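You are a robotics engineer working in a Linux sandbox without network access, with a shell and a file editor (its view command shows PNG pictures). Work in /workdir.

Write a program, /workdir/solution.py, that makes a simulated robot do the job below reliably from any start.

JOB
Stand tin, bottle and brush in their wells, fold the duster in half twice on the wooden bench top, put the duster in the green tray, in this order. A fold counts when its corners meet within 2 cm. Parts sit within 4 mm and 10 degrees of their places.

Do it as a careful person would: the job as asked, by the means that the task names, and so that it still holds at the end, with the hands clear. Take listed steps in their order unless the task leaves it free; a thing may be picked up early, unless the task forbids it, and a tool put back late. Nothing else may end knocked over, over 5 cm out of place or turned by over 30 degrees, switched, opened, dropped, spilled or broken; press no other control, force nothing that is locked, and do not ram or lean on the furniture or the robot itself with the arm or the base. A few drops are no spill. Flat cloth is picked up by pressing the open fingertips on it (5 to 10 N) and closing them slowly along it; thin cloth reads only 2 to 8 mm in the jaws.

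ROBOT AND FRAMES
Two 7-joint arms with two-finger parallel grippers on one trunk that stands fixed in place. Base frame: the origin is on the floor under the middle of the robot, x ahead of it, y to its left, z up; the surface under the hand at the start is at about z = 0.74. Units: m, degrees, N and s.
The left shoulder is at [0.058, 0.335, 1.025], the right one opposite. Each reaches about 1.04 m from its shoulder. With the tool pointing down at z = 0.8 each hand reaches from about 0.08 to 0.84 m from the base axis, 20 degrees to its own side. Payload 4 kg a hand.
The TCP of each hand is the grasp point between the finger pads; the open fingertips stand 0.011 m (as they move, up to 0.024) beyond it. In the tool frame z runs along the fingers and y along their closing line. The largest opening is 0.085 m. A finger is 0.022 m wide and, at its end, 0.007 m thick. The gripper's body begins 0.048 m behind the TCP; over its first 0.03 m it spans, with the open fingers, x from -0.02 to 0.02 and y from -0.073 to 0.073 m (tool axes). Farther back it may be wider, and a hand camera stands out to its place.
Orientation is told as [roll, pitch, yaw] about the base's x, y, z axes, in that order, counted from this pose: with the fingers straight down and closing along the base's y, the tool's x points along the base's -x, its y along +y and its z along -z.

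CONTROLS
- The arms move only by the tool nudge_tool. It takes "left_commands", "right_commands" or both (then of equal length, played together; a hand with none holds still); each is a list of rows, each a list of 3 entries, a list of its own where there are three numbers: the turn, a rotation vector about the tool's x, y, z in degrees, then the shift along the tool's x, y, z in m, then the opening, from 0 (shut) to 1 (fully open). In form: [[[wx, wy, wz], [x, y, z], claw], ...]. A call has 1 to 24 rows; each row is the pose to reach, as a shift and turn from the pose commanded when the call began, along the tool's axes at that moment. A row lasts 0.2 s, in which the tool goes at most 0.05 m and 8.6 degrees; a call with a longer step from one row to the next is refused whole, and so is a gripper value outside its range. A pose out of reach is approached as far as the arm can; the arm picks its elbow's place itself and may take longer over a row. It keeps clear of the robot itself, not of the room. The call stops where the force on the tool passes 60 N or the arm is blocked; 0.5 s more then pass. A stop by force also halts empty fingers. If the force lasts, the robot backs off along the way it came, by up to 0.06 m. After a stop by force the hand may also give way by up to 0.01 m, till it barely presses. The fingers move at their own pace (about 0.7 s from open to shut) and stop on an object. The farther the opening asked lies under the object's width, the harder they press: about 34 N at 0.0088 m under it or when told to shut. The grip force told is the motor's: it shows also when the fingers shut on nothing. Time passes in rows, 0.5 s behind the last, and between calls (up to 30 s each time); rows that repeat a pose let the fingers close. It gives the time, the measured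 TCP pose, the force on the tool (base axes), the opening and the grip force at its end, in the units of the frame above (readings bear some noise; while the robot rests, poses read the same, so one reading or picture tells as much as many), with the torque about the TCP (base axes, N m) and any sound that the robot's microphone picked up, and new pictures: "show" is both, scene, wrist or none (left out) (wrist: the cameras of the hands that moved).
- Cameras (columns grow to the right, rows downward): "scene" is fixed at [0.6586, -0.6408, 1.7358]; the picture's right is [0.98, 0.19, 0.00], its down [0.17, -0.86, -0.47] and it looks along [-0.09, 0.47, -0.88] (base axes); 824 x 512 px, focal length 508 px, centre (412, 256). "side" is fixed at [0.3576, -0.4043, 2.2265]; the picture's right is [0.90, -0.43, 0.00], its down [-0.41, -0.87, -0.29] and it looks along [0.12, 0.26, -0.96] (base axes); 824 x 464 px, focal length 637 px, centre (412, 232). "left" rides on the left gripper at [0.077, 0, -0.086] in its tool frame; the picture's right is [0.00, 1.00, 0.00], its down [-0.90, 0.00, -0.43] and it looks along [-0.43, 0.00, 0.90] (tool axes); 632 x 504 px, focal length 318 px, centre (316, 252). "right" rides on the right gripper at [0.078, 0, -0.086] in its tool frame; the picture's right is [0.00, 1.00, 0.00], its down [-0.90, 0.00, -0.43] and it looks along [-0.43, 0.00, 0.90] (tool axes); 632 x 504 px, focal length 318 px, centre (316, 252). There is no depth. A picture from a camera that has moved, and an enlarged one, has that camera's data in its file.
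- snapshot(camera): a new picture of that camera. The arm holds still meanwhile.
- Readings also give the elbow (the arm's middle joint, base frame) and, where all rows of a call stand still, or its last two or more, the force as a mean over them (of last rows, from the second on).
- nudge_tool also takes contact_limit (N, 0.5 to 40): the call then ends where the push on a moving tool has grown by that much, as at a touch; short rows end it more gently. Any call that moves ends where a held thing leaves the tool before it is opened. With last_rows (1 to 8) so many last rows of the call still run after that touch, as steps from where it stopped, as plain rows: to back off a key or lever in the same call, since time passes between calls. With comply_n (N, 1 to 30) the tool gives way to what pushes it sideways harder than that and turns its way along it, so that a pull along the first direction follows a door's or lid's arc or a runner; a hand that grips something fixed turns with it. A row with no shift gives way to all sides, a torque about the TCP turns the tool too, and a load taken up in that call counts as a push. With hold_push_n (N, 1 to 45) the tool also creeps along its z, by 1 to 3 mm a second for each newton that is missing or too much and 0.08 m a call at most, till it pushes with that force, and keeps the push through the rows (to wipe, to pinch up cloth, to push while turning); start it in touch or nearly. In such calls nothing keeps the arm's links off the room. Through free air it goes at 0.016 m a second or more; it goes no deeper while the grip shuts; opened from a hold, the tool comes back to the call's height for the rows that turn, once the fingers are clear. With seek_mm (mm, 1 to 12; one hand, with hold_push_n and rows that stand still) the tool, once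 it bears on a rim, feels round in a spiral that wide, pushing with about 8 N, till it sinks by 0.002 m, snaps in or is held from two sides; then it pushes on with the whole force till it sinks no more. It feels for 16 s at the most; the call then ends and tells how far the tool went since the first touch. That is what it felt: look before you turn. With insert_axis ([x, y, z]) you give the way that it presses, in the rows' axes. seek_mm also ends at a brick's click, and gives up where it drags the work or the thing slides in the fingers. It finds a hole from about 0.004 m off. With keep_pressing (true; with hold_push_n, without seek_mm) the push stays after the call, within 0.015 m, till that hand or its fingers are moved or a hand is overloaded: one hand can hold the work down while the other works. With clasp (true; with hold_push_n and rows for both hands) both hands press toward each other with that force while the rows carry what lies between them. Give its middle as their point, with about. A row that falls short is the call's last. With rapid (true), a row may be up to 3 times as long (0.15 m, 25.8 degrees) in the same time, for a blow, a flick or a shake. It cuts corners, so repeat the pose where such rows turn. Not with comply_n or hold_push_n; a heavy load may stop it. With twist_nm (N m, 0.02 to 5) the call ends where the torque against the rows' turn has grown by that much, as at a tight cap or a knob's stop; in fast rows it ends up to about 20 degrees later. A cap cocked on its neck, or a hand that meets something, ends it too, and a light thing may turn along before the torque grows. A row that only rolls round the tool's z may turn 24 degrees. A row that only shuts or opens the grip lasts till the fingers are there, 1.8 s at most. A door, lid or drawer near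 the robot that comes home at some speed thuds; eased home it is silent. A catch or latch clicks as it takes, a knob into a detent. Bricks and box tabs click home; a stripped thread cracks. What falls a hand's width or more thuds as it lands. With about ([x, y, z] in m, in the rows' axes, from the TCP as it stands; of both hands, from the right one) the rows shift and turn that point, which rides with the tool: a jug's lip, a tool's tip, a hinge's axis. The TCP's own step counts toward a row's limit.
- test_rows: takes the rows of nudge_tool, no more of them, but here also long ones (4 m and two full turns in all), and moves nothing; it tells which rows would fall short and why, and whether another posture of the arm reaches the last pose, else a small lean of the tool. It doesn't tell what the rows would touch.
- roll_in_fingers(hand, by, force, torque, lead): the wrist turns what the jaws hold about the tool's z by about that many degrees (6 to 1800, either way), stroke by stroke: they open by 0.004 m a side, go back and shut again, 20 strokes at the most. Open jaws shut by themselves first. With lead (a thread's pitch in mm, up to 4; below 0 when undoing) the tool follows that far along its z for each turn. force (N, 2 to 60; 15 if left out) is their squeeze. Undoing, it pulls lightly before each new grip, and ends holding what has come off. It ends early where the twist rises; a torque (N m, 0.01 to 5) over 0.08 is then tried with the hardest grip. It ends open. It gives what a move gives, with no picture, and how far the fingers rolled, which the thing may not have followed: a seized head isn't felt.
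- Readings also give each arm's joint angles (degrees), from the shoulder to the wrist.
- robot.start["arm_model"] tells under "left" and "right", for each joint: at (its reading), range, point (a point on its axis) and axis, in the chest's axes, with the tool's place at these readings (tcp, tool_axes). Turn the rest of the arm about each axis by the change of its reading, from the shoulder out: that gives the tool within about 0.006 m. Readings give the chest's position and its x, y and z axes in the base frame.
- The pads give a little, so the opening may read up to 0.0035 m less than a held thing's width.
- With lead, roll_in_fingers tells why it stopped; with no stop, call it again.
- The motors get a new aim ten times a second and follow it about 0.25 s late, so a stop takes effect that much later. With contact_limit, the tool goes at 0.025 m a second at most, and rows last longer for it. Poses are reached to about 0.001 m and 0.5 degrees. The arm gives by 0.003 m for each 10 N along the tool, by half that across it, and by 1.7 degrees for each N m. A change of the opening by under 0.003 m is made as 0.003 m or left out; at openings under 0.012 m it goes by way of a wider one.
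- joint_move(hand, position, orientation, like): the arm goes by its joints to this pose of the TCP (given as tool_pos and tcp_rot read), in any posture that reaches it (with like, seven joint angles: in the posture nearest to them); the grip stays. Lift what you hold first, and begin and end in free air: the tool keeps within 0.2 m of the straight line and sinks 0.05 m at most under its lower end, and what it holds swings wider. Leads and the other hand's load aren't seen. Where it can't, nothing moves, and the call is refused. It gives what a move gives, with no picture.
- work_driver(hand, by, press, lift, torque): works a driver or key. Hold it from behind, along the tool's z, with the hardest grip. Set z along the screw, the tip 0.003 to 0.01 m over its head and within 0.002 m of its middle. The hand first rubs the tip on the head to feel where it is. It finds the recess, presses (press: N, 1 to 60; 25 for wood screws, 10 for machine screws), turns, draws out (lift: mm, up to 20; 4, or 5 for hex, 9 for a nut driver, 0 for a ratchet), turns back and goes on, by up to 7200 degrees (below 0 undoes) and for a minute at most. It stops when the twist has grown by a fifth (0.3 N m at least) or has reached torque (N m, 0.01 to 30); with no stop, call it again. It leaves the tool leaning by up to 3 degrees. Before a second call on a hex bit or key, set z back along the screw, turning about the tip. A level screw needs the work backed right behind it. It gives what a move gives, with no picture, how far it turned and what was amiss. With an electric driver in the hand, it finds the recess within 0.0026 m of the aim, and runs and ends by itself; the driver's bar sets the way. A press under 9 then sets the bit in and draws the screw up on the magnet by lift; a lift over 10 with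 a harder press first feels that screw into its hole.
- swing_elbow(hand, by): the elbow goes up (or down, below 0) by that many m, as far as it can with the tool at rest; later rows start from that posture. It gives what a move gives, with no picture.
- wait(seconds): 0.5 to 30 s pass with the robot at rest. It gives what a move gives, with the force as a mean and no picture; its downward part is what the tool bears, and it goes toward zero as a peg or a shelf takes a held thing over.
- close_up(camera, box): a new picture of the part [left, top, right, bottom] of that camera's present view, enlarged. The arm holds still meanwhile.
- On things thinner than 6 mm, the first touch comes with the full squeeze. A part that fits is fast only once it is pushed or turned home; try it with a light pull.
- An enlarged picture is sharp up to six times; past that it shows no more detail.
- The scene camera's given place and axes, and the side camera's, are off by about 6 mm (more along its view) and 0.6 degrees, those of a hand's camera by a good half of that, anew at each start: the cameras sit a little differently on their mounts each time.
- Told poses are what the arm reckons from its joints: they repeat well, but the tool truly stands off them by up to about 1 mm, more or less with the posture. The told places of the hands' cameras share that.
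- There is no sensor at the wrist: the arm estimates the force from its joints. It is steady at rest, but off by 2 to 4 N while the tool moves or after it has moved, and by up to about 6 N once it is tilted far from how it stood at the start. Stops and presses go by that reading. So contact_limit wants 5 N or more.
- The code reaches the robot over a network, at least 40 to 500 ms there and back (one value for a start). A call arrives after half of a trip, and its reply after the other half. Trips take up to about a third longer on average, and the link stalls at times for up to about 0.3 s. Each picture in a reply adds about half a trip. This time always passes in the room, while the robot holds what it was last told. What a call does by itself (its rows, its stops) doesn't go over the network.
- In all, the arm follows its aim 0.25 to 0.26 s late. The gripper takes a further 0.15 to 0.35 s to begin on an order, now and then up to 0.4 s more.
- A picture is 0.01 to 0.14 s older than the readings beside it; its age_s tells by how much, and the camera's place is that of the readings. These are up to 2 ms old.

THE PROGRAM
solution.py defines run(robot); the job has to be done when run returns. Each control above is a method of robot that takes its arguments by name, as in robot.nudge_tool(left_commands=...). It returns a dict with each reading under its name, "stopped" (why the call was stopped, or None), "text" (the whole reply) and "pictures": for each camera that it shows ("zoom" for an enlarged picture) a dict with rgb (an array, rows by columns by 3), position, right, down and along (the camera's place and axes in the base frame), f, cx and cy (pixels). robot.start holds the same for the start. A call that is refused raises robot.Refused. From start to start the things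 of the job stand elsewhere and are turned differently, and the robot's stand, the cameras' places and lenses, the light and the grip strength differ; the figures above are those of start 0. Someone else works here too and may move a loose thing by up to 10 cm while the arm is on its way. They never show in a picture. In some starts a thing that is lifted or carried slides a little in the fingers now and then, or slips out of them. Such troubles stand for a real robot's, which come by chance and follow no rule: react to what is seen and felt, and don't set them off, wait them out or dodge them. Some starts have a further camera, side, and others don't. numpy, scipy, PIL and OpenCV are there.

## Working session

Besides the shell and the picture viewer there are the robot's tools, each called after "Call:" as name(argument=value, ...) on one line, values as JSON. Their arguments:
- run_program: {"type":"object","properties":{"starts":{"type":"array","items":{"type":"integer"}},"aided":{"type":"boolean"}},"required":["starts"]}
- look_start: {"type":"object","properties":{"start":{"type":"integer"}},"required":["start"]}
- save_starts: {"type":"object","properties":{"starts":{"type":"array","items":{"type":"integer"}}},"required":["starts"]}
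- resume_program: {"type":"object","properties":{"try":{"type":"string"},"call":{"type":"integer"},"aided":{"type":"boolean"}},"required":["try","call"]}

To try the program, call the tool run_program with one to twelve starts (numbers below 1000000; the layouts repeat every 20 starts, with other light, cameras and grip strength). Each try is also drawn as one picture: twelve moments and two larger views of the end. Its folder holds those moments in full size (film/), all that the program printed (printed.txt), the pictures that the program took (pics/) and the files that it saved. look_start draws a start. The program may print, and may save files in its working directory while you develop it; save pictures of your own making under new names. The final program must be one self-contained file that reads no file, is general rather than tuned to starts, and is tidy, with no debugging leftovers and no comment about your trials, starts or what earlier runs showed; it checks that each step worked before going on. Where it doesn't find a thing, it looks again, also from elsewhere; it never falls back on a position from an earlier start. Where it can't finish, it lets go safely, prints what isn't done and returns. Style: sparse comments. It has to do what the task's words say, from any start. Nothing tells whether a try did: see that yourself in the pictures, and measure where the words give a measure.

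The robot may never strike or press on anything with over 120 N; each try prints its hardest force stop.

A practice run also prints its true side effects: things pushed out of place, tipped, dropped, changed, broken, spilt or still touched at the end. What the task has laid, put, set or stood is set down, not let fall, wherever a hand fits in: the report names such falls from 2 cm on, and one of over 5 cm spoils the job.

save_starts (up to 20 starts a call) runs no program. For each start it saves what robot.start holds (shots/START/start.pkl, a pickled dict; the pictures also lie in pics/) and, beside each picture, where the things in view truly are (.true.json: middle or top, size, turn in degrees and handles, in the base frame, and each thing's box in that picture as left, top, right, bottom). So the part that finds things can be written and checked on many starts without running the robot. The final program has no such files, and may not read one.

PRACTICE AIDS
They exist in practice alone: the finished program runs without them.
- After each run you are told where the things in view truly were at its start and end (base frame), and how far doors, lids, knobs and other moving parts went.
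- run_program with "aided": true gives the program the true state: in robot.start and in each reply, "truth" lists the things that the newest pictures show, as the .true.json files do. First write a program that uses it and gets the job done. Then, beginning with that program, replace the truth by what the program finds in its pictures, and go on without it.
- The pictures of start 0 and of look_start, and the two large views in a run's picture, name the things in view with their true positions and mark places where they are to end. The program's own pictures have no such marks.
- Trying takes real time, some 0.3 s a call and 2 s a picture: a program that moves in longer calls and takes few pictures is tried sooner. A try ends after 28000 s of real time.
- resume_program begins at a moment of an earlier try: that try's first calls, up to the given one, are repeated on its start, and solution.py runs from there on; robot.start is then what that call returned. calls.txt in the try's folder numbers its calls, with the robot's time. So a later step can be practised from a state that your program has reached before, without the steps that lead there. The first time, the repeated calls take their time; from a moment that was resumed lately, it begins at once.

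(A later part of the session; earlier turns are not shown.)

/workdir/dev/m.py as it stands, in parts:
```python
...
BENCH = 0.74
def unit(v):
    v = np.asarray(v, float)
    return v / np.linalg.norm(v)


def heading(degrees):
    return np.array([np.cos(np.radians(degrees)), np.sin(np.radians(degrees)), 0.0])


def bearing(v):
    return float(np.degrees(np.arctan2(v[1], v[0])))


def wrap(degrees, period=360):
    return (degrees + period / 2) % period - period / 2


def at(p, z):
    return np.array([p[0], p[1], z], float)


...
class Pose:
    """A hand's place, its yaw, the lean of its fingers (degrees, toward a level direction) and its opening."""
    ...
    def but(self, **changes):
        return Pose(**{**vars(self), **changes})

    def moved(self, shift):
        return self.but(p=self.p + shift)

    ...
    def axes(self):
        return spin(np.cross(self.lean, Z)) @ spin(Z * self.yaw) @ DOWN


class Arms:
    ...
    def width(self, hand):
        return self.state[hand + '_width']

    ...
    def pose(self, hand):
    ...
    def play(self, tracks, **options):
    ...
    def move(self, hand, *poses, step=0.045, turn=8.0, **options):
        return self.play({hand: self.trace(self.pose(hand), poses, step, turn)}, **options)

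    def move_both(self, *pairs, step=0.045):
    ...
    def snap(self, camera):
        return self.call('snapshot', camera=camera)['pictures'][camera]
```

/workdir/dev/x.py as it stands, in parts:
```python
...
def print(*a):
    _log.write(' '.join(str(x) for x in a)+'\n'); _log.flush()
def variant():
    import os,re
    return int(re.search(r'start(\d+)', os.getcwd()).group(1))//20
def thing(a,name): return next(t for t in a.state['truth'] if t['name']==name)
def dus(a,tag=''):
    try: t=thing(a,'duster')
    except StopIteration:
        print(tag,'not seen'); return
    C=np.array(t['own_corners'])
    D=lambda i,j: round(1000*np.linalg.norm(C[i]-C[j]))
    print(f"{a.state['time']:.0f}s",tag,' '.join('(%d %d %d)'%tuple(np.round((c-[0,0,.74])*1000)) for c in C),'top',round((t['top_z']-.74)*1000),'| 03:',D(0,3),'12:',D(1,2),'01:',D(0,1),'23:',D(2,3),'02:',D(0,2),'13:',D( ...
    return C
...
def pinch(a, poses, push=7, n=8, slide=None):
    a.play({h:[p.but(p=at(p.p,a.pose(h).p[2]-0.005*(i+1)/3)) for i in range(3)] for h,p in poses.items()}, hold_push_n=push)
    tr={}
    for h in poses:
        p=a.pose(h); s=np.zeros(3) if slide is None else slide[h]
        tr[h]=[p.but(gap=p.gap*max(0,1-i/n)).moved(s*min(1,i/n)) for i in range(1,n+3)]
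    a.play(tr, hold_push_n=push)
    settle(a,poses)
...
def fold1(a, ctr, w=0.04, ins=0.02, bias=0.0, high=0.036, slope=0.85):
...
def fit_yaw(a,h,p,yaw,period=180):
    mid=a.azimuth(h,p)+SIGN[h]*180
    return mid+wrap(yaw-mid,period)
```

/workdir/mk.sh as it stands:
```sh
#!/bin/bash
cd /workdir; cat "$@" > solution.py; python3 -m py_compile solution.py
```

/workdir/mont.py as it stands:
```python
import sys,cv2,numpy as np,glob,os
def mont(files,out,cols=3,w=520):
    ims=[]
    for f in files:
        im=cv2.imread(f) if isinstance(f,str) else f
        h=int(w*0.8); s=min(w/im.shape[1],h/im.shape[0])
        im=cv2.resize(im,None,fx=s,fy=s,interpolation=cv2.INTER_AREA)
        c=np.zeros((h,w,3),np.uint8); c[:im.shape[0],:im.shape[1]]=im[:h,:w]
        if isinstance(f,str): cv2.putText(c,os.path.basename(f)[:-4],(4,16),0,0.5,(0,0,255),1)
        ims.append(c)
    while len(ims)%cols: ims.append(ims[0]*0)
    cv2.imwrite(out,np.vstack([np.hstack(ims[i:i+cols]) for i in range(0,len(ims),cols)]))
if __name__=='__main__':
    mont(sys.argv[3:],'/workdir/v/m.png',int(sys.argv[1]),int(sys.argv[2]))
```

```bash
cd /workdir; for s in 12 32 52 72 92 112; do echo == $s; grep -v '^\[\[' runs/014_start$s/log.txt | grep -v -e laid -e ' pinch' -e regrasp; done; python3 mont.py 6 300 $(for s in 12 32 52 72 92 112; do ls runs/014_start$s/pics/*.png | grep -v /000_ ; done)
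```

```text
== 12
V1 0.04 0.09 0.85
settle [(0.0024, 24.0, 7), (0.0024, 24.2, 8)] [(0.0024, 24.3, 5), (0.0024, 23.4, 5)]
15s hang1 (365 212 28) (365 -107 29) (381 -109 29) (385 205 31) top 188 | 03: 21 12: 16 01: 319 23: 314 02: 321 13: 313 w 0.0024 0.0024
22s fold1 (451 212 2) (448 -106 2) (455 -110 1) (460 208 1) top 14 | 03: 10 12: 8 01: 318 23: 318 02: 322 13: 314 w 0.0423 0.0423
settle [(0.0081, 4.7, 10)] [(0.0075, 4.3, 7)]
42s hang (572 43 47) (571 36 45) (580 39 43) (577 42 48) top 261 | 03: 5 12: 10 01: 7 23: 7 02: 10 13: 9 w 0.0852 0.0039
52s fold2 (486 125 16) (487 123 1) (492 132 4) (485 128 7) top 20 | 03: 10 12: 11 01: 15 23: 9 02: 15 13: 8 w 0.0852 0.0852
VARIANT C 0.05 5
settle [(0.0129, 21.7, 7)] [(0.0123, 21.1, 4)]
62s hang (469 124 91) (514 87 47) (503 96 52) (488 126 63) top 212 | 03: 34 12: 15 01: 73 23: 35 02: 59 13: 50 w 0.0852 0.012
71s end (462 -181 19) (481 -164 6) (483 -159 9) (486 -160 11) top 26 | 03: 33 12: 6 01: 29 23: 4 02: 32 13: 8 w 0.0852 0.0849
== 32
V1 0.04 0.12 0.85
settle [(0.0056, 3.0, 7), (0.0023, 27.2, 7)] [(0.0023, 26.5, 2), (0.0023, 27.0, 4)]
22s hang1 (352 213 32) (370 -105 29) (377 -108 29) (374 207 32) top 188 | 03: 23 12: 8 01: 319 23: 315 02: 322 13: 312 w 0.0023 0.0023
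28s fold1 (448 211 2) (448 -107 2) (456 -110 1) (458 208 1) top 15 | 03: 10 12: 9 01: 318 23: 318 02: 321 13: 315 w 0.0425 0.0425
settle [(0.0076, 3.0, 10)] [(0.0076, 3.9, 8)]
46s hang (590 37 49) (592 29 46) (603 35 45) (600 36 49) top 259 | 03: 10 12: 13 01: 9 23: 5 02: 14 13: 11 w 0.0848 0.0036
56s fold2 (495 140 8) (516 139 1) (524 151 4) (516 148 6) top 21 | 03: 23 12: 15 01: 22 23: 9 02: 31 13: 10 w 0.0851 0.0851
VARIANT A 0.05 5
settle [(0.0068, 2.3, 6)] [(0.0068, 3.1, 4)]
68s hang (504 102 74) (485 95 69) (510 97 60) (518 102 68) top 277 | 03: 15 12: 27 01: 21 23: 12 02: 16 13: 34 w 0.0851 0.0036
78s end (474 -182 11) (447 -210 7) (468 -176 6) (482 -174 8) top 37 | 03: 12 12: 40 01: 39 23: 14 02: 10 13: 50 w 0.0851 0.0851
== 52
V1 0.05 0.09 0.7
settle [(0.0023, 23.8, 6), (0.0023, 20.2, 7)] [(0.0023, 23.2, 3), (0.0023, 20.6, 3)]
16s hang1 (364 212 24) (360 -107 24) (376 -109 23) (383 206 27) top 182 | 03: 20 12: 16 01: 319 23: 315 02: 321 13: 314 w 0.0023 0.0023
23s fold1 (454 213 2) (449 -104 2) (456 -108 1) (466 211 1) top 15 | 03: 12 12: 8 01: 317 23: 319 02: 321 13: 315 w 0.0424 0.0424
settle [(0.012, 24.6, 11)] [(0.0117, 23.9, 8)]
38s hang (564 56 36) (577 37 48) (592 44 45) (573 47 41) top 259 | 03: 14 12: 17 01: 26 23: 20 02: 32 13: 13 w 0.0853 0.0117
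49s fold2 (455 124 7) (488 128 1) (495 146 3) (471 132 4) top 21 | 03: 18 12: 19 01: 34 23: 28 02: 46 13: 18 w 0.0853 0.0853
VARIANT C 0.06 5
settle [(0.0068, 6.2, 7)] [(0.0065, 5.0, 4)]
60s hang (465 112 88) (487 129 61) (481 127 60) (473 123 67) top 224 | 03: 25 12: 6 01: 39 23: 11 02: 36 13: 16 w 0.0853 0.0039
70s end (455 -184 12) (509 -163 6) (489 -160 6) (477 -162 9) top 39 | 03: 31 12: 20 01: 58 23: 13 02: 42 13: 32 w 0.0853 0.0853
== 72
V1 0.06 0.09 0.85
settle [(0.0023, 27.0, 7), (0.0028, 33.9, 9)] [(0.0023, 26.0, 3), (0.0028, 34.1, 6)]
15s hang1 (362 212 35) (355 -105 42) (374 -108 34) (389 200 26) top 176 | 03: 31 12: 21 01: 317 23: 308 02: 320 13: 307 w 0.0023 0.0028
21s fold1 (464 209 3) (465 -110 2) (468 -111 1) (465 204 1) top 23 | 03: 5 12: 3 01: 319 23: 315 02: 320 13: 314 w 0.0423 0.0421
settle [(0.0085, 6.2, 10)] [(0.0085, 6.7, 8)]
41s hang (556 67 41) (588 45 59) (600 57 56) (558 65 42) top 253 | 03: 3 12: 17 01: 43 23: 45 02: 48 13: 40 w 0.0851 0.008
52s fold2 (466 132 15) (520 137 4) (524 128 15) (465 132 6) top 30 | 03: 9 12: 15 01: 55 23: 60 02: 58 13: 55 w 0.0851 0.0851
VARIANT A 0.06 5
settle [(0.0076, 7.4, 8)] [(0.0076, 7.5, 4)]
63s hang (478 132 91) (501 126 92) (533 155 120) (485 130 86) top 287 | 03: 9 12: 51 01: 24 23: 64 02: 66 13: 18 w 0.0851 0.0069
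74s end (466 -191 14) (500 -184 7) (564 -175 12) (475 -184 12) top 35 | 03: 12 12: 65 01: 35 23: 89 02: 99 13: 25 w 0.0851 0.0851
== 92
V1 0.07 0.09 0.85
settle [(0.0036, 26.6, 7), (0.0036, 23.0, 7)] [(0.0036, 27.4, 4), (0.0036, 22.8, 4)]
16s hang1 (355 211 32) (382 -107 28) (390 -110 29) (371 205 31) top 172 | 03: 17 12: 9 01: 319 23: 316 02: 323 13: 312 w 0.0036 0.0036
23s fold1 (464 211 2) (463 -108 1) (474 -113 1) (472 205 1) top 25 | 03: 10 12: 12 01: 319 23: 318 02: 324 13: 313 w 0.0424 0.0424
settle [(0.004, 3.9, 10)] [(0.004, 3.7, 8)]
40s hang (549 70 40) (534 19 49) (624 51 53) (559 57 39) top 255 | 03: 16 12: 96 01: 54 23: 67 02: 78 13: 47 w 0.0852 0.0036
50s fold2 (440 119 5) (463 100 1) (546 165 2) (466 133 4) top 33 | 03: 30 12: 105 01: 30 23: 86 02: 116 13: 33 w 0.0852 0.0852
VARIANT A 0.07 5
settle [(0.0044, 27.0, 7)] [(0.0044, 27.3, 4)]
64s hang (445 175 109) (461 105 103) (509 197 117) (458 158 97) top 288 | 03: 25 12: 105 01: 72 23: 67 02: 68 13: 53 w 0.0852 0.0044
76s end (475 -182 18) (486 -201 5) (558 -154 7) (490 -166 7) top 37 | 03: 25 12: 86 01: 26 23: 69 02: 88 13: 35 w 0.0852 0.0852
== 112
V1 0.04 0.065 0.7
settle [(0.0025, 32.6, 9), (0.0025, 32.6, 8)] [(0.0025, 32.8, 5), (0.0025, 33.2, 5)]
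18s hang1 (359 212 30) (371 -106 28) (376 -108 29) (372 207 31) top 187 | 03: 14 12: 5 01: 318 23: 315 02: 320 13: 313 w 0.0025 0.0025
26s fold1 (450 213 1) (448 -106 1) (459 -109 1) (461 208 1) top 16 | 03: 12 12: 11 01: 319 23: 317 02: 322 13: 314 w 0.0425 0.0425
settle [(0.0045, 10.1, 10)] [(0.0045, 10.7, 7)]
41s hang (538 84 38) (553 33 55) (594 61 46) (561 70 37) top 255 | 03: 27 12: 50 01: 56 23: 35 02: 61 13: 42 w 0.0853 0.0045
54s fold2 (452 130 4) (491 123 1) (522 160 3) (481 149 5) top 32 | 03: 35 12: 48 01: 40 23: 42 02: 76 13: 28 w 0.0853 0.0853
VARIANT C 0.07 5
settle [(0.0105, 30.4, 7)] [(0.0105, 29.8, 5)]
68s hang (487 124 106) (514 132 41) (509 157 60) (487 132 87) top 229 | 03: 21 12: 32 01: 71 23: 43 02: 61 13: 53 w 0.0853 0.01
79s end (446 -201 5) (521 -161 6) (506 -159 10) (459 -181 9) top 42 | 03: 24 12: 16 01: 85 23: 52 02: 73 13: 65 w 0.0853 0.0853
```

View /workdir/v/m.png

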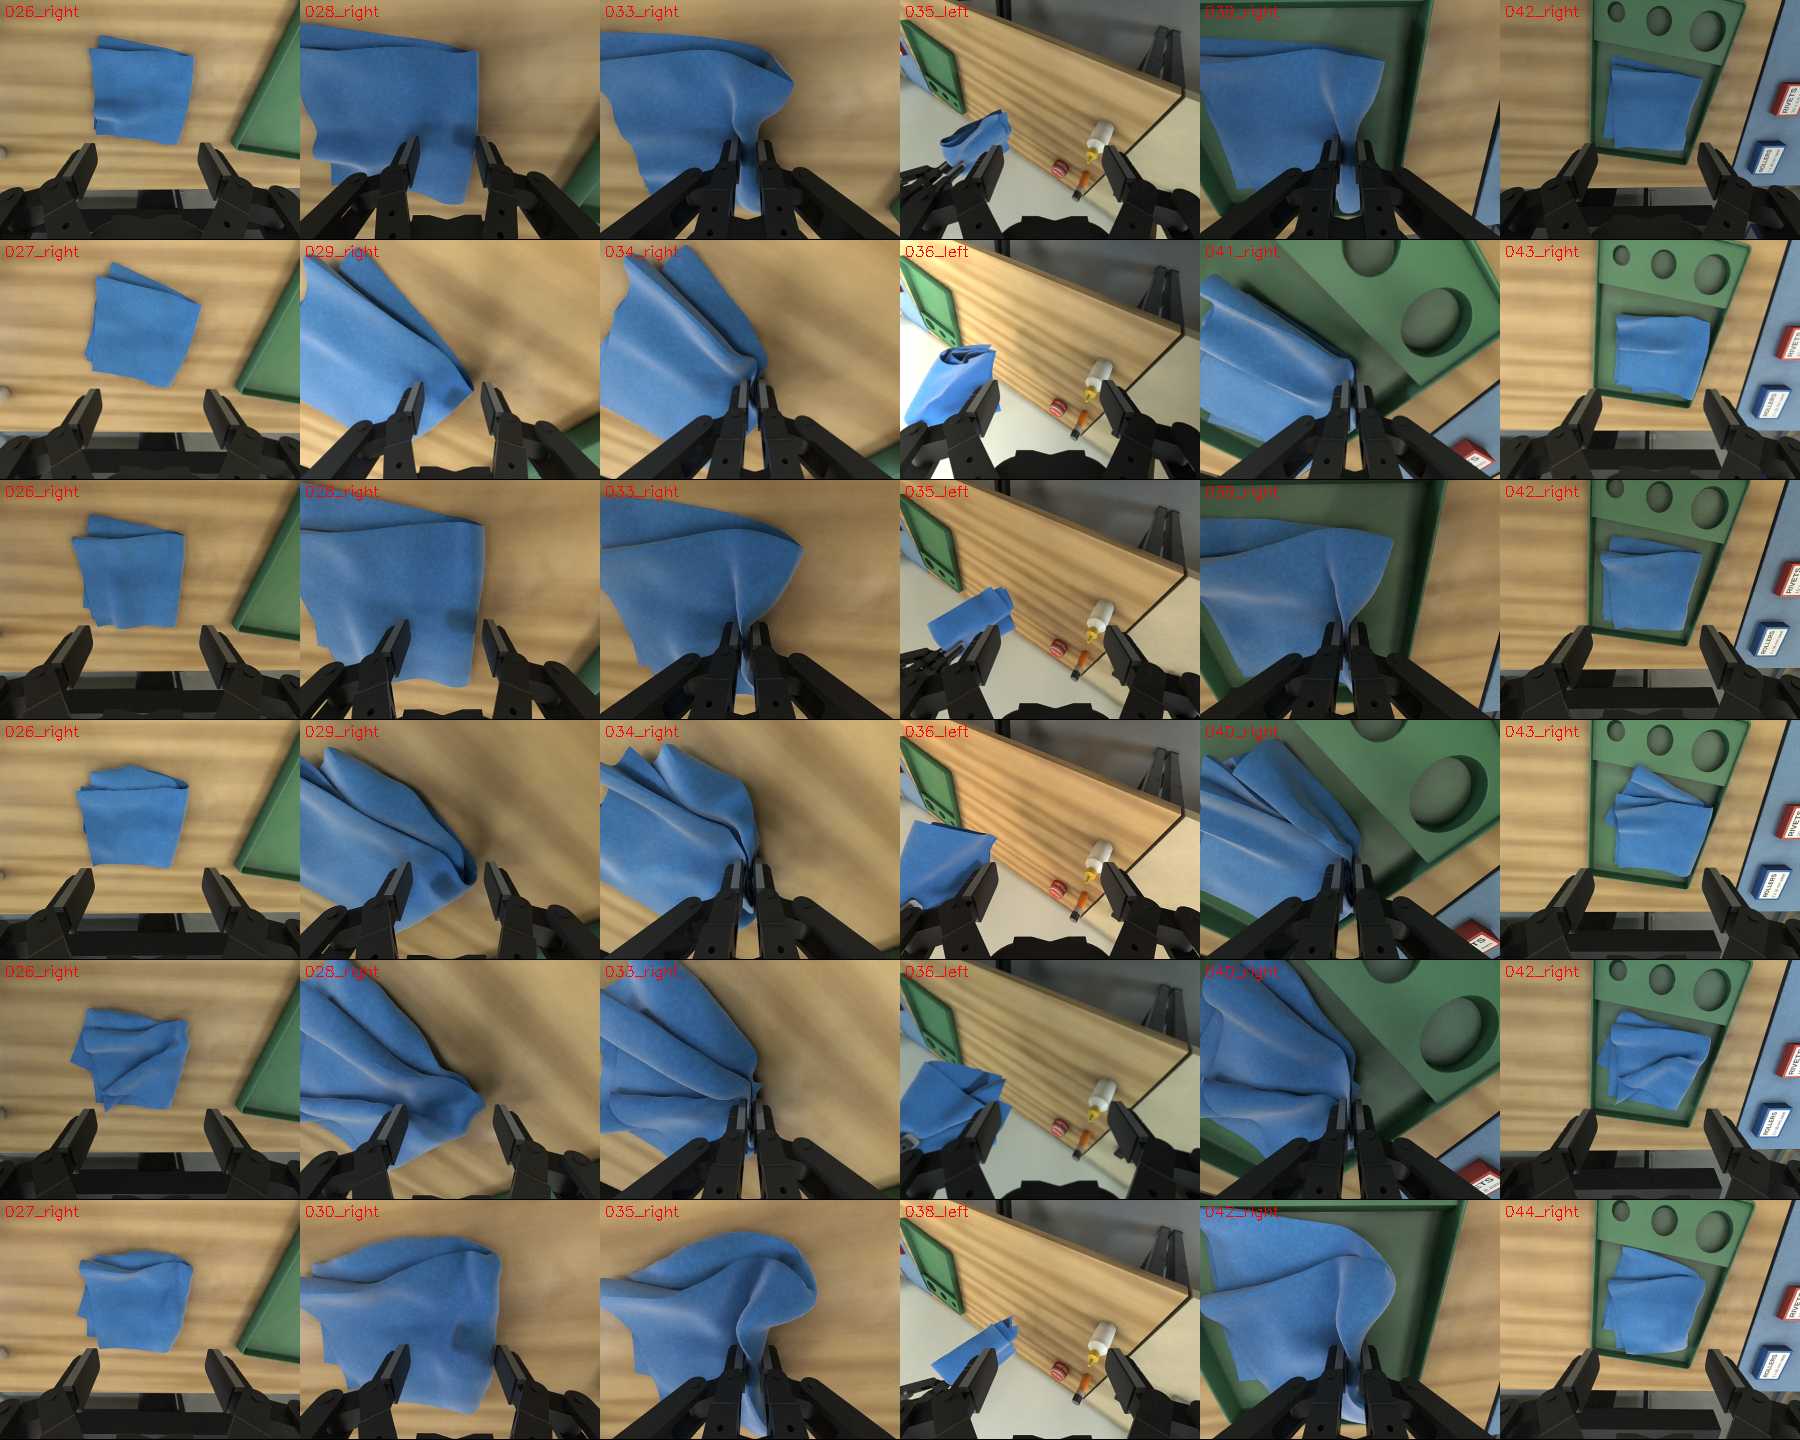

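```bash
cd /workdir && cat >> dev/x.py <<'EOF'
def reach(g): return np.sqrt(0.0573**2-(g/2-0.005)**2)-0.0328
def tip_pose(tip,inward,tilt,gap,yaw):
    P=Pose(tip,yaw,inward*tilt,gap); t=np.radians(tilt)
    c=inward*np.cos(t)+Z*np.sin(t)
    return P.moved(-P.axes[:,2]*reach(gap)+c*gap/2)
def tip_of(P,inward):
    t=np.radians(np.linalg.norm(P.lean)); c=inward*np.cos(t)+Z*np.sin(t)
    return P.p+P.axes[:,2]*reach(P.gap)-c*P.gap/2
def lay(a,h,spine,inward,yaw,tilt,floor,length=0.158,run=0.05,pic=None):
    top=floor+length+0.05
    end=tip_pose(at(spine+inward*0.008,floor+0.012),inward,tilt,0,yaw)
    s=Pose(at(end.p+inward*(length+run+0.02),top),yaw,gap=0)
    a.move(h,s,step=0.025); dus(a,'hang')
    if pic: a.snap(pic)
    m=s.but(p=at(s.p-inward*0.04,top-0.055),lean=inward*tilt*0.2)
    a.move(h,m,end.moved(inward*0.025+Z*0.004),end,step=0.018)
    tip=tip_of(end,inward)
    a.play({h:[tip_pose(tip,inward,tilt,g,yaw) for g in (0.008,0.016,0.024,0.03,0.03)]})
    p=a.pose(h)
    a.move(h,p.moved(-p.axes[:,2]*0.04),step=0.012)
def scoop(a,h,edge,inward,yaw,tilt,gap=0.04,under=0.006):
    tip=at(edge+inward*under,BENCH+0.0015+0.007*np.sin(np.radians(tilt)))
    P=tip_pose(tip,inward,tilt,gap,yaw)
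    a.move(h,P.moved(-inward*0.03+Z*0.03),P.moved(-inward*0.025),step=0.03)
    a.move(h,P,step=0.006); a.snap(h)
    gs=np.linspace(gap,0,9)
    rows=[tip_pose(tip,inward,tilt,g0,yaw).but(gap=g1) for g0,g1 in zip(gs,gs[1:])]
    rows+=[tip_pose(tip+Z*0.001,inward,tilt,0.004,yaw).but(gap=0)]*4
    a.play({h:rows}); print('scoop',a.width(h),a.state[h+'_gripper_force'],a.state[h+'_wrist_force'])
def seed(a,h,w=0.08,ins=0.014):
    C=np.array(thing(a,'duster')['corners']); C[:,2]=BENCH
    C=C[np.argsort(C[:,0])]
    crease=C[2:].mean(0)
    P=Pose(at(crease-X*ins,BENCH+reach(w)+0.008),-180,gap=w)
    a.move_both({'left':Pose([0.33,0.30,0.93],15,heading(-50)*35),'right':P.moved(Z*0.06)})
    a.move(h,P); pinch(a,{h:P},push=10); 
    p=a.pose(h).moved(Z*0.006)
    a.move(h,p,p.but(gap=0.035),p.but(gap=0.035),p.but(gap=0.035).moved(Z*0.05)); dus(a,'seeded')
    return crease
EOF
cat > dev/e12.py <<'EOF'
def run(robot):
    a=Arms(robot); k=variant()%6
    tray=thing(a,'green tray')
    fold1(a,[0.52,0.05])
    h='right'
    off,tilt,st,under=[(0.079,40,40,0.006),(0.06,40,40,0.012),(0.045,40,50,0.008),(0.06,25,30,0.006),(0.06,50,50,0.012),(0.079,50,45,0.016)][k]
    print('VARIANT',off,tilt,st,under)
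    crease=seed(a,h)
    Q=Pose(at(crease-X*(0.16-off),BENCH+0.029),-180,gap=0.05)
    a.move(h,Q.moved(Z*0.05),Q); a.snap('right')
    a.move(h,*[Q.but(gap=g) for g in (0.03,0.015,0,0,0)]); dus(a,'pinch2')
    p=a.pose(h)
    a.move(h,p.but(p=at(p.p,BENCH+0.21)),step=0.02)
    lay(a,h,np.array([0.52,0.02,0]),Y,-180,tilt,BENCH,pic='left')
    a.move(h,Pose([0.55,0.08,0.90],-180)); a.snap('right'); O=dus(a,'fold2')
    C=np.array(thing(a,'duster')['corners']); print(C.tolist()); C[:,2]=BENCH
    S=C[np.argsort(C[:,1])[:2]]; S=S[np.argsort(S[:,0])]
    along=unit(S[1]-S[0]); inward=np.cross(Z,along)
    yaw=fit_yaw(a,h,S[0],bearing(inward)+90,360)
    scoop(a,h,S[0]+along*off,inward,yaw,st,under=under); dus(a,'scooped')
    p=a.pose(h)
    p=p.but(p=at(p.p+inward*0.09,BENCH+0.21),lean=(0,0,0))
    a.move(h,p,step=0.02)
    tx=heading(tray['yaw']); ctr=at(np.array(tray['centre'])-tx*0.04,0.744)
    back=heading(tray['yaw']+90)
    lay(a,h,ctr-back*0.078-tx*(0.079-off),back,p.yaw+wrap(bearing(back)-bearing(inward)),min(tilt,40),0.744,pic='left')
    a.move(h,Pose(at(ctr+X*0.03,0.92),-180))
    a.snap('right'); dus(a,'end'); print(thing(a,'duster')['corners'],ctr)
EOF
./mk.sh dev/m.py dev/x.py dev/e12.py
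cat > rep.sh <<'EOF'
#!/bin/bash
# rep.sh RUN cols width [grep -v patterns]
cd /workdir; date; n=$1; c=${2:-6}; w=${3:-300}
D=$(ls -d runs/${n}_start* | sort -t t -k3 -n)
for d in $D; do echo == $d; grep -v -e '^\[\[' -e settle -e hang1 $d/log.txt; done
python3 mont.py $c $w $(for d in $D; do ls $d/pics/*.png | grep -v /000_ | tail -$c; done)
EOF
chmod +x rep.sh
```

```text
(no output)
```

Call:
run_program(starts=[12,32,52,72,92,112], aided=true)

```text
start 12: the program ran to its end; ended at 82 s after 38 calls; force stops 0; side effects: none; picture: runs/015_start12/film.png
truly, at the start (base frame, m): green tray middle [0.578, -0.259, 0.752], turned -11.0 degrees; polish tin middle [0.668, 0.288, 0.758], turned -98.0 degrees; oil bottle middle [0.441, 0.335, 0.789], turned 40.0 degrees; track brush middle [0.632, 0.363, 0.783], turned 88.0 degrees; duster middle [0.549, 0.067, 0.742], its own corners [[0.375, 0.207, 0.741], [0.407, -0.104, 0.741], [0.724, -0.07, 0.742], [0.689, 0.227, 0.741]], 98% lying open; wooden bench top top [0.562, -0.025, 0.74], turned 90.0 degrees; green tray top [0.539, -0.251, 0.744], turned -11.0 degrees; guide block middle [0.545, 0.455, 0.751], turned -90.0 degrees; guide block middle [0.615, 0.455, 0.751], turned -90.0 degrees; sash stile middle [0.615, 0.53, 0.8], turned -180.0 degrees; sash roller middle [0.52, 0.54, 0.758], turned -90.0 degrees; sash stile middle [0.615, 0.615, 0.8], turned -180.0 degrees; dust seal middle [0.44, 0.625, 0.752], turned -90.0 degrees; sash roller middle [0.52, 0.625, 0.758], turned -90.0 degrees
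truly, at the end (base frame, m): green tray middle [0.578, -0.259, 0.752], turned -11.0 degrees; polish tin middle [0.668, 0.288, 0.758], turned -98.0 degrees; oil bottle middle [0.441, 0.335, 0.789], turned 40.0 degrees; track brush middle [0.632, 0.363, 0.783], turned 88.0 degrees; duster middle [0.534, -0.251, 0.747], its own corners [[0.476, -0.161, 0.753], [0.477, -0.168, 0.745], [0.476, -0.159, 0.748], [0.482, -0.16, 0.75]], 27% lying open; wooden bench top top [0.562, -0.025, 0.74], turned 90.0 degrees; green tray top [0.539, -0.251, 0.744], turned -11.0 degrees; rivet carton middle [0.56, -0.51, 0.748], turned 0.0 degrees; guide block middle [0.545, 0.455, 0.751], turned -90.0 degrees; roller carton middle [0.425, -0.51, 0.75], turned 0.0 degrees; guide block middle [0.615, 0.455, 0.751], turned -90.0 degrees; sash stile middle [0.615, 0.53, 0.8], turned -180.0 degrees; brown card box inner wall middle [0.515, -0.621, 0.741], turned to -0.0 degrees (shut 90.0, open 0.0); sash roller middle [0.52, 0.625, 0.758], turned -90.0 degrees; brown card box wall top middle [0.515, -0.65, 0.741], turned to -0.0 degrees (shut 90.0, open 0.0); sash stile middle [0.615, 0.615, 0.8], turned -180.0 degrees
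truly, parts that move: brown card box inner wall turns from 90 (shut) to 0 (open) degrees: -0 at the start, -0 to -0 on the way, -0 at the end; brown card box front wall turns from 90 (shut) to 0 (open) degrees: -0 at the start, -0 to -0 on the way, -0 at the end; brown card box left front ear turns from 90 (shut) to 0 (open) degrees: -0 at the start, -0 to -0 on the way, -0 at the end; brown card box wall top turns from 90 (shut) to 0 (open) degrees: -0 at the start, -0 to -0 on the way, -0 at the end

start 32: the program ran to its end; ended at 86 s after 38 calls; force stops 0; side effects: none; picture: runs/015_start32/film.png
truly, at the start (base frame, m): green tray middle [0.578, -0.258, 0.752], turned -11.0 degrees; polish tin middle [0.668, 0.288, 0.758], turned -98.0 degrees; oil bottle middle [0.441, 0.335, 0.789], turned 40.0 degrees; track brush middle [0.632, 0.363, 0.783], turned 88.0 degrees; duster middle [0.549, 0.067, 0.742], its own corners [[0.375, 0.207, 0.741], [0.407, -0.104, 0.741], [0.724, -0.069, 0.742], [0.689, 0.227, 0.741]], 98% lying open; wooden bench top top [0.562, -0.025, 0.74], turned 90.0 degrees; green tray top [0.539, -0.251, 0.744], turned -11.0 degrees; guide block middle [0.545, 0.455, 0.751], turned -90.0 degrees; guide block middle [0.615, 0.455, 0.751], turned -90.0 degrees; sash stile middle [0.615, 0.53, 0.8], turned -180.0 degrees; rivet carton middle [0.56, -0.51, 0.748], turned 0.0 degrees; roller carton middle [0.425, -0.51, 0.75], turned 0.0 degrees; sash roller middle [0.52, 0.54, 0.758], turned -90.0 degrees
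truly, at the end (base frame, m): green tray middle [0.578, -0.258, 0.752], turned -11.0 degrees; polish tin middle [0.668, 0.288, 0.758], turned -98.0 degrees; oil bottle middle [0.441, 0.335, 0.789], turned 40.0 degrees; track brush middle [0.632, 0.363, 0.783], turned 88.0 degrees; duster middle [0.528, -0.248, 0.748], its own corners [[0.46, -0.166, 0.748], [0.47, -0.163, 0.745], [0.472, -0.164, 0.747], [0.467, -0.169, 0.748]], 27% lying open; wooden bench top top [0.562, -0.025, 0.74], turned 90.0 degrees; green tray top [0.539, -0.251, 0.744], turned -11.0 degrees; rivet carton middle [0.56, -0.51, 0.748], turned 0.0 degrees; guide block middle [0.545, 0.455, 0.751], turned -90.0 degrees; roller carton middle [0.425, -0.51, 0.75], turned 0.0 degrees; sash roller middle [0.52, 0.54, 0.758], turned -90.0 degrees; guide block middle [0.615, 0.455, 0.751], turned -90.0 degrees; dust seal middle [0.44, 0.625, 0.752], turned -90.0 degrees; sash stile middle [0.615, 0.53, 0.8], turned -180.0 degrees; sash roller middle [0.52, 0.625, 0.758], turned -90.0 degrees; brown card box inner wall middle [0.515, -0.621, 0.741], turned to -0.0 degrees (shut 90.0, open 0.0)
truly, parts that move: brown card box inner wall turns from 90 (shut) to 0 (open) degrees: -0 at the start, -0 to -0 on the way, -0 at the end; brown card box wall top turns from 90 (shut) to 0 (open) degrees: -0 at the start, -0 to -0 on the way, -0 at the end; brown card box front wall turns from 90 (shut) to 0 (open) degrees: -0 at the start, -0 to -0 on the way, -0 at the end; brown card box right front ear turns from 90 (shut) to 0 (open) degrees: -0 at the start, -0 to -0 on the way, -0 at the end; brown card box left front ear turns from 90 (shut) to 0 (open) degrees: -0 at the start, -0 to -0 on the way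, -0 at the end

start 52: the program ran to its end; ended at 87 s after 38 calls; force stops 0; side effects: none; picture: runs/015_start52/film.png
truly, at the start (base frame, m): green tray middle [0.578, -0.258, 0.752], turned -11.0 degrees; polish tin middle [0.668, 0.288, 0.758], turned -98.0 degrees; oil bottle middle [0.441, 0.335, 0.789], turned 40.0 degrees; track brush middle [0.632, 0.363, 0.783], turned 88.0 degrees; duster middle [0.549, 0.067, 0.742], its own corners [[0.375, 0.207, 0.741], [0.407, -0.104, 0.741], [0.724, -0.069, 0.742], [0.689, 0.227, 0.741]], 98% lying open; wooden bench top top [0.562, -0.025, 0.74], turned 90.0 degrees; green tray top [0.539, -0.251, 0.744], turned -11.0 degrees; guide block middle [0.545, 0.455, 0.751], turned -90.0 degrees; guide block middle [0.615, 0.455, 0.751], turned -90.0 degrees; sash stile middle [0.615, 0.53, 0.8], turned -180.0 degrees; sash roller middle [0.52, 0.54, 0.758], turned -90.0 degrees; sash stile middle [0.615, 0.615, 0.8], turned -180.0 degrees
truly, at the end (base frame, m): green tray middle [0.578, -0.258, 0.752], turned -11.0 degrees; polish tin middle [0.668, 0.288, 0.758], turned -98.0 degrees; oil bottle middle [0.441, 0.335, 0.789], turned 40.0 degrees; track brush middle [0.632, 0.363, 0.783], turned 88.0 degrees; duster middle [0.529, -0.243, 0.752], its own corners [[0.467, -0.157, 0.75], [0.474, -0.169, 0.745], [0.47, -0.155, 0.748], [0.472, -0.157, 0.75]], 25% lying open; wooden bench top top [0.562, -0.025, 0.74], turned 90.0 degrees; green tray top [0.539, -0.251, 0.744], turned -11.0 degrees; rivet carton middle [0.56, -0.51, 0.748], turned 0.0 degrees; guide block middle [0.545, 0.455, 0.751], turned -90.0 degrees; roller carton middle [0.425, -0.51, 0.75], turned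 0.0 degrees; sash roller middle [0.52, 0.54, 0.758], turned -90.0 degrees; guide block middle [0.615, 0.455, 0.751], turned -90.0 degrees; dust seal middle [0.44, 0.625, 0.752], turned -90.0 degrees; sash stile middle [0.615, 0.53, 0.8], turned -180.0 degrees; sash roller middle [0.52, 0.625, 0.758], turned -90.0 degrees; sash stile middle [0.615, 0.615, 0.8], turned -180.0 degrees

start 72: the program ran to its end; ended at 85 s after 38 calls; force stops 0; side effects: none; picture: runs/015_start72/film.png
truly, at the start (base frame, m): green tray middle [0.578, -0.259, 0.752], turned -11.0 degrees; polish tin middle [0.668, 0.288, 0.758], turned -98.0 degrees; oil bottle middle [0.441, 0.335, 0.789], turned 40.0 degrees; track brush middle [0.632, 0.363, 0.783], turned 88.0 degrees; duster middle [0.549, 0.067, 0.742], its own corners [[0.375, 0.207, 0.741], [0.407, -0.104, 0.741], [0.724, -0.07, 0.742], [0.689, 0.227, 0.741]], 98% lying open; wooden bench top top [0.562, -0.025, 0.74], turned 90.0 degrees; green tray top [0.539, -0.251, 0.744], turned -11.0 degrees; guide block middle [0.545, 0.455, 0.751], turned -90.0 degrees; guide block middle [0.615, 0.455, 0.751], turned -90.0 degrees; sash stile middle [0.615, 0.53, 0.8], turned -180.0 degrees; sash roller middle [0.52, 0.54, 0.758], turned -90.0 degrees
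truly, at the end (base frame, m): green tray middle [0.578, -0.259, 0.752], turned -11.0 degrees; polish tin middle [0.668, 0.288, 0.758], turned -98.0 degrees; oil bottle middle [0.441, 0.335, 0.789], turned 40.0 degrees; track brush middle [0.632, 0.363, 0.783], turned 88.0 degrees; duster middle [0.533, -0.253, 0.748], its own corners [[0.475, -0.161, 0.752], [0.469, -0.173, 0.745], [0.473, -0.162, 0.746], [0.481, -0.162, 0.75]], 27% lying open; wooden bench top top [0.562, -0.025, 0.74], turned 90.0 degrees; green tray top [0.539, -0.251, 0.744], turned -11.0 degrees; rivet carton middle [0.56, -0.51, 0.748], turned 0.0 degrees; guide block middle [0.545, 0.455, 0.751], turned -90.0 degrees; roller carton middle [0.425, -0.51, 0.75], turned 0.0 degrees; sash roller middle [0.52, 0.54, 0.758], turned -90.0 degrees; guide block middle [0.615, 0.455, 0.751], turned -90.0 degrees; dust seal middle [0.44, 0.625, 0.752], turned -90.0 degrees; sash stile middle [0.615, 0.53, 0.8], turned -180.0 degrees; brown card box inner wall middle [0.515, -0.621, 0.741], turned to -0.0 degrees (shut 90.0, open 0.0); sash roller middle [0.52, 0.625, 0.758], turned -90.0 degrees
truly, parts that move: brown card box inner wall turns from 90 (shut) to 0 (open) degrees: -0 at the start, -0 to -0 on the way, -0 at the end; brown card box wall top turns from 90 (shut) to 0 (open) degrees: -0 at the start, -0 to -0 on the way, -0 at the end; brown card box front wall turns from 90 (shut) to 0 (open) degrees: -0 at the start, -0 to -0 on the way, -0 at the end; brown card box right front ear turns from 90 (shut) to 0 (open) degrees: -0 at the start, -0 to -0 on the way, -0 at the end

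start 92: the program ran to its end; ended at 86 s after 38 calls; force stops 0; side effects: none; picture: runs/015_start92/film.png
truly, at the start (base frame, m): green tray middle [0.578, -0.258, 0.752], turned -11.0 degrees; polish tin middle [0.668, 0.288, 0.758], turned -98.0 degrees; oil bottle middle [0.441, 0.335, 0.789], turned 40.0 degrees; track brush middle [0.632, 0.363, 0.783], turned 88.0 degrees; duster middle [0.549, 0.067, 0.742], its own corners [[0.375, 0.207, 0.741], [0.407, -0.104, 0.741], [0.724, -0.069, 0.742], [0.689, 0.227, 0.741]], 98% lying open; wooden bench top top [0.562, -0.025, 0.74], turned 90.0 degrees; green tray top [0.539, -0.251, 0.744], turned -11.0 degrees; guide block middle [0.545, 0.455, 0.751], turned -90.0 degrees; guide block middle [0.615, 0.455, 0.751], turned -90.0 degrees; rivet carton middle [0.56, -0.51, 0.748], turned 0.0 degrees; roller carton middle [0.425, -0.51, 0.75], turned 0.0 degrees; sash stile middle [0.615, 0.53, 0.8], turned -180.0 degrees; sash roller middle [0.52, 0.54, 0.758], turned -90.0 degrees
truly, at the end (base frame, m): green tray middle [0.578, -0.258, 0.752], turned -11.0 degrees; polish tin middle [0.668, 0.288, 0.758], turned -98.0 degrees; oil bottle middle [0.441, 0.335, 0.789], turned 40.0 degrees; track brush middle [0.632, 0.363, 0.783], turned 88.0 degrees; duster middle [0.536, -0.262, 0.753], its own corners [[0.474, -0.169, 0.745], [0.498, -0.179, 0.745], [0.505, -0.173, 0.746], [0.485, -0.17, 0.745]], 26% lying open; wooden bench top top [0.562, -0.025, 0.74], turned 90.0 degrees; green tray top [0.539, -0.251, 0.744], turned -11.0 degrees; rivet carton middle [0.56, -0.51, 0.748], turned 0.0 degrees; guide block middle [0.545, 0.455, 0.751], turned -90.0 degrees; roller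 carton middle [0.425, -0.51, 0.75], turned 0.0 degrees; sash roller middle [0.52, 0.54, 0.758], turned -90.0 degrees; guide block middle [0.615, 0.455, 0.751], turned -90.0 degrees; dust seal middle [0.44, 0.625, 0.752], turned -90.0 degrees; sash stile middle [0.615, 0.53, 0.8], turned -180.0 degrees; brown card box inner wall middle [0.515, -0.621, 0.741], turned to -0.0 degrees (shut 90.0, open 0.0); sash roller middle [0.52, 0.625, 0.758], turned -90.0 degrees
truly, parts that move: brown card box inner wall turns from 90 (shut) to 0 (open) degrees: -0 at the start, -0 to -0 on the way, -0 at the end; brown card box wall top turns from 90 (shut) to 0 (open) degrees: -0 at the start, -0 to -0 on the way, -0 at the end; brown card box front wall turns from 90 (shut) to 0 (open) degrees: -0 at the start, -0 to -0 on the way, -0 at the end; brown card box right front ear turns from 90 (shut) to 0 (open) degrees: -0 at the start, -0 to -0 on the way, -0 at the end; brown card box left front ear turns from 90 (shut) to 0 (open) degrees: -0 at the start, -0 to -0 on the way, -0 at the end

start 112: the program ran to its end; ended at 101 s after 38 calls; force stops 0; side effects: none; picture: runs/015_start112/film.png
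truly, at the start (base frame, m): green tray middle [0.578, -0.259, 0.752], turned -11.0 degrees; polish tin middle [0.668, 0.288, 0.758], turned -98.0 degrees; oil bottle middle [0.441, 0.335, 0.789], turned 40.0 degrees; track brush middle [0.632, 0.363, 0.783], turned 88.0 degrees; duster middle [0.549, 0.067, 0.742], its own corners [[0.375, 0.207, 0.741], [0.407, -0.104, 0.741], [0.724, -0.07, 0.742], [0.689, 0.227, 0.741]], 98% lying open; wooden bench top top [0.562, -0.025, 0.74], turned 90.0 degrees; green tray top [0.539, -0.251, 0.744], turned -11.0 degrees; guide block middle [0.545, 0.455, 0.751], turned -90.0 degrees; guide block middle [0.615, 0.455, 0.751], turned -90.0 degrees; sash stile middle [0.615, 0.53, 0.8], turned -180.0 degrees; sash roller middle [0.52, 0.54, 0.758], turned -90.0 degrees; sash stile middle [0.615, 0.615, 0.8], turned -180.0 degrees
truly, at the end (base frame, m): green tray middle [0.578, -0.259, 0.752], turned -11.0 degrees; polish tin middle [0.668, 0.288, 0.758], turned -98.0 degrees; oil bottle middle [0.441, 0.335, 0.789], turned 40.0 degrees; track brush middle [0.632, 0.363, 0.783], turned 88.0 degrees; duster middle [0.541, -0.251, 0.748], its own corners [[0.481, -0.159, 0.755], [0.49, -0.166, 0.745], [0.499, -0.154, 0.749], [0.494, -0.155, 0.751]], 28% lying open; wooden bench top top [0.562, -0.025, 0.74], turned 90.0 degrees; green tray top [0.539, -0.251, 0.744], turned -11.0 degrees; rivet carton middle [0.56, -0.51, 0.748], turned 0.0 degrees; guide block middle [0.545, 0.455, 0.751], turned -90.0 degrees; roller carton middle [0.425, -0.51, 0.75], turned 0.0 degrees; sash roller middle [0.52, 0.54, 0.758], turned -90.0 degrees; guide block middle [0.615, 0.455, 0.751], turned -90.0 degrees; sash stile middle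 [0.615, 0.53, 0.8], turned -180.0 degrees; brown card box inner wall middle [0.515, -0.621, 0.741], turned to -0.0 degrees (shut 90.0, open 0.0); sash stile middle [0.615, 0.615, 0.8], turned -180.0 degrees
truly, parts that move: brown card box inner wall turns from 90 (shut) to 0 (open) degrees: -0 at the start, -0 to -0 on the way, -0 at the end; brown card box wall top turns from 90 (shut) to 0 (open) degrees: -0 at the start, -0 to -0 on the way, -0 at the end; brown card box front wall turns from 90 (shut) to 0 (open) degrees: -0 at the start, -0 to -0 on the way, -0 at the end; brown card box left front ear turns from 90 (shut) to 0 (open) degrees: -0 at the start, -0 to -0 on the way, -0 at the end; brown card box right front ear turns from 90 (shut) to 0 (open) degrees: -0 at the start, -0 to -0 on the way, -0 at the end
```

```bash
cd /workdir && ./rep.sh 015 6 300
```

```text
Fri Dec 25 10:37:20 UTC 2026
== runs/015_start12
22s fold1 (450 211 1) (448 -106 2) (456 -109 1) (463 210 1) top 14 | 03: 13 12: 9 01: 317 23: 319 02: 320 13: 316 w 0.0423 0.0423
VARIANT 0.079 40 40 0.006
37s seeded (475 208 2) (477 -102 2) (484 -105 1) (484 204 1) top 32 | 03: 10 12: 8 01: 310 23: 309 02: 313 13: 306 w 0.0852 0.0351
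46s pinch2 (475 188 2) (473 -85 2) (480 -88 1) (484 186 1) top 45 | 03: 9 12: 8 01: 273 23: 274 02: 276 13: 271 w 0.0852 0.0051
51s hang (476 193 37) (475 180 42) (478 192 36) (486 198 38) top 207 | 03: 11 12: 14 01: 14 23: 10 02: 2 13: 21 w 0.0852 0.0051
60s fold2 (469 170 6) (470 154 1) (475 171 4) (478 170 5) top 27 | 03: 9 12: 18 01: 17 23: 3 02: 6 13: 18 w 0.0852 0.0852
scoop 0.0057 2.7 [1.6, 2.2, 1.1]
68s scooped (469 168 6) (470 154 2) (476 170 4) (479 170 6) top 27 | 03: 10 12: 17 01: 15 23: 4 02: 8 13: 19 w 0.0852 0.0057
73s hang (517 -117 38) (517 -144 40) (516 -138 31) (521 -124 31) top 201 | 03: 11 12: 11 01: 27 23: 15 02: 22 13: 22 w 0.0852 0.0039
82s end (476 -161 13) (477 -168 5) (476 -159 8) (482 -160 10) top 17 | 03: 7 12: 10 01: 11 23: 6 02: 5 13: 11 w 0.0852 0.0852
== runs/015_start32
24s fold1 (449 212 2) (448 -106 2) (457 -110 1) (460 209 1) top 15 | 03: 11 12: 10 01: 318 23: 319 02: 322 13: 315 w 0.0425 0.0425
VARIANT 0.06 40 40 0.012
41s seeded (470 209 2) (479 -106 2) (486 -108 1) (478 206 1) top 30 | 03: 9 12: 7 01: 315 23: 314 02: 317 13: 312 w 0.0851 0.0347
49s pinch2 (465 200 2) (472 -93 2) (480 -98 1) (473 198 1) top 36 | 03: 8 12: 9 01: 293 23: 296 02: 298 13: 291 w 0.0851 0.0059
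54s hang (461 211 41) (478 188 40) (476 202 32) (479 203 32) top 201 | 03: 22 12: 16 01: 29 23: 3 02: 20 13: 17 w 0.0851 0.0032
64s fold2 (460 163 1) (472 146 1) (473 152 3) (472 150 5) top 22 | 03: 18 12: 6 01: 21 23: 3 02: 17 13: 6 w 0.0851 0.0851
scoop 0.0049 4.7 [0.1, -0.9, -2.1]
71s scooped (461 167 1) (473 150 1) (473 156 3) (472 154 6) top 21 | 03: 18 12: 6 01: 21 23: 4 02: 16 13: 6 w 0.0851 0.0049
76s hang (490 -92 40) (495 -106 39) (499 -97 34) (502 -93 35) top 201 | 03: 13 12: 11 01: 15 23: 5 02: 12 13: 15 w 0.0851 0.0043
86s end (460 -166 8) (470 -163 5) (472 -164 7) (467 -169 8) top 25 | 03: 8 12: 3 01: 11 23: 7 02: 12 13: 7 w 0.0851 0.0851
== runs/015_start52
23s fold1 (451 212 2) (448 -106 2) (456 -110 1) (459 208 1) top 15 | 03: 9 12: 9 01: 318 23: 318 02: 322 13: 314 w 0.0424 0.0424
VARIANT 0.045 40 50 0.008
38s seeded (471 209 2) (476 -104 2) (484 -106 1) (477 204 1) top 31 | 03: 8 12: 8 01: 313 23: 310 02: 315 13: 308 w 0.0853 0.0351
47s pinch2 (461 198 2) (465 -93 2) (473 -95 1) (468 196 1) top 37 | 03: 7 12: 8 01: 291 23: 291 02: 293 13: 289 w 0.0853 0.0044
53s hang (475 200 41) (487 189 40) (481 195 36) (489 195 36) top 201 | 03: 16 12: 9 01: 16 23: 8 02: 9 13: 7 w 0.0853 0.0044
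63s fold2 (476 170 6) (486 166 1) (482 174 3) (490 175 8) top 22 | 03: 15 12: 9 01: 12 23: 9 02: 8 13: 12 w 0.0853 0.0853
scoop 0.0029 24.8 [1.9, 2.2, 3.6]
71s scooped (477 172 6) (486 167 1) (482 175 3) (491 176 7) top 21 | 03: 15 12: 9 01: 11 23: 10 02: 7 13: 12 w 0.0853 0.0029
77s hang (498 -79 36) (496 -92 39) (495 -84 33) (500 -81 34) top 197 | 03: 3 12: 10 01: 13 23: 6 02: 7 13: 13 w 0.0853 0.0029
87s end (467 -157 10) (474 -169 5) (470 -155 8) (472 -157 10) top 32 | 03: 5 12: 15 01: 15 23: 3 02: 4 13: 13 w 0.0853 0.0853
== runs/015_start72
22s fold1 (453 214 2) (448 -105 2) (456 -108 1) (463 210 1) top 15 | 03: 11 12: 9 01: 319 23: 318 02: 322 13: 315 w 0.0423 0.0423
VARIANT 0.06 25 30 0.006
37s seeded (480 210 2) (480 -103 2) (487 -105 1) (487 206 1) top 31 | 03: 8 12: 7 01: 313 23: 311 02: 315 13: 309 w 0.0851 0.0347
49s pinch2 (472 201 2) (474 -94 2) (482 -100 1) (479 198 1) top 36 | 03: 8 12: 10 01: 295 23: 298 02: 301 13: 292 w 0.0851 0.0069
54s hang (466 210 39) (479 199 38) (477 203 30) (481 203 31) top 201 | 03: 18 12: 9 01: 17 23: 4 02: 16 13: 8 w 0.0851 0.0032
63s fold2 (465 171 7) (473 157 1) (472 173 2) (476 174 5) top 25 | 03: 12 12: 16 01: 17 23: 5 02: 9 13: 18 w 0.0851 0.0851
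scoop 0.0039 34.0 [0.3, 2.2, 4.6]
70s scooped (465 171 7) (473 159 1) (472 174 2) (476 175 5) top 28 | 03: 12 12: 15 01: 16 23: 5 02: 9 13: 17 w 0.0851 0.0039
75s hang (493 -94 41) (491 -120 43) (494 -106 34) (502 -93 35) top 203 | 03: 11 12: 17 01: 26 23: 15 02: 14 13: 30 w 0.0851 0.0037
85s end (475 -161 12) (469 -173 5) (473 -162 6) (481 -162 10) top 22 | 03: 6 12: 12 01: 15 23: 9 02: 6 13: 17 w 0.0851 0.0851
== runs/015_start92
22s fold1 (448 211 2) (449 -108 2) (456 -111 1) (458 208 1) top 15 | 03: 10 12: 8 01: 319 23: 319 02: 322 13: 316 w 0.0424 0.0424
VARIANT 0.06 50 50 0.012
40s seeded (479 205 2) (483 -108 2) (490 -109 1) (486 202 1) top 33 | 03: 8 12: 7 01: 313 23: 311 02: 314 13: 310 w 0.0852 0.0356
45s pinch2 (461 181 2) (461 -81 2) (467 -81 1) (469 179 1) top 49 | 03: 8 12: 6 01: 262 23: 260 02: 262 13: 260 w 0.0852 0.0036
50s hang (463 203 54) (472 192 51) (472 195 51) (473 199 53) top 210 | 03: 11 12: 3 01: 15 23: 5 02: 12 13: 7 w 0.0852 0.0036
61s fold2 (465 157 2) (487 155 1) (486 156 2) (475 158 1) top 30 | 03: 10 12: 2 01: 22 23: 11 02: 21 13: 12 w 0.0852 0.0848
scoop 0.0028 26.8 [-2.9, 0.6, 0.7]
70s scooped (469 156 3) (490 154 1) (490 155 2) (479 156 1) top 25 | 03: 10 12: 1 01: 21 23: 11 02: 21 13: 11 w 0.0852 0.0028
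75s hang (498 -112 42) (504 -123 40) (515 -121 38) (509 -121 43) top 205 | 03: 14 12: 11 01: 13 23: 8 02: 20 13: 6 w 0.0852 0.0024
86s end (474 -169 5) (498 -179 5) (505 -173 6) (485 -170 5) top 33 | 03: 11 12: 9 01: 26 23: 20 02: 31 13: 16 w 0.0852 0.0852
== runs/015_start112
26s fold1 (449 211 2) (448 -107 1) (457 -111 1) (458 207 1) top 16 | 03: 10 12: 10 01: 318 23: 318 02: 322 13: 314 w 0.0425 0.0425
VARIANT 0.079 50 45 0.016
44s seeded (473 208 2) (480 -106 1) (489 -109 1) (480 203 1) top 32 | 03: 9 12: 9 01: 314 23: 312 02: 317 13: 309 w 0.0853 0.0348
55s pinch2 (473 201 2) (482 -91 1) (490 -94 1) (479 199 1) top 41 | 03: 6 12: 9 01: 292 23: 293 02: 295 13: 290 w 0.0853 0.0047
61s hang (468 204 32) (491 184 33) (479 191 24) (480 195 28) top 207 | 03: 16 12: 17 01: 30 23: 6 02: 19 13: 16 w 0.0853 0.0047
73s fold2 (464 177 3) (495 166 1) (483 181 1) (480 182 4) top 25 | 03: 17 12: 19 01: 33 23: 4 02: 20 13: 22 w 0.0853 0.0853
scoop 0.0047 5.2 [-0.5, 1.3, 0.9]
83s scooped (464 183 3) (495 171 1) (482 187 1) (479 188 4) top 26 | 03: 16 12: 21 01: 33 23: 4 02: 19 13: 24 w 0.0853 0.0047
89s hang (507 -123 31) (510 -133 35) (517 -126 25) (521 -119 26) top 198 | 03: 15 12: 14 01: 11 23: 8 02: 12 13: 20 w 0.0853 0.0045
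100s end (481 -159 15) (490 -166 5) (499 -154 9) (494 -155 11) top 27 | 03: 14 12: 16 01: 15 23: 5 02: 20 13: 13 w 0.0853 0.0853
```

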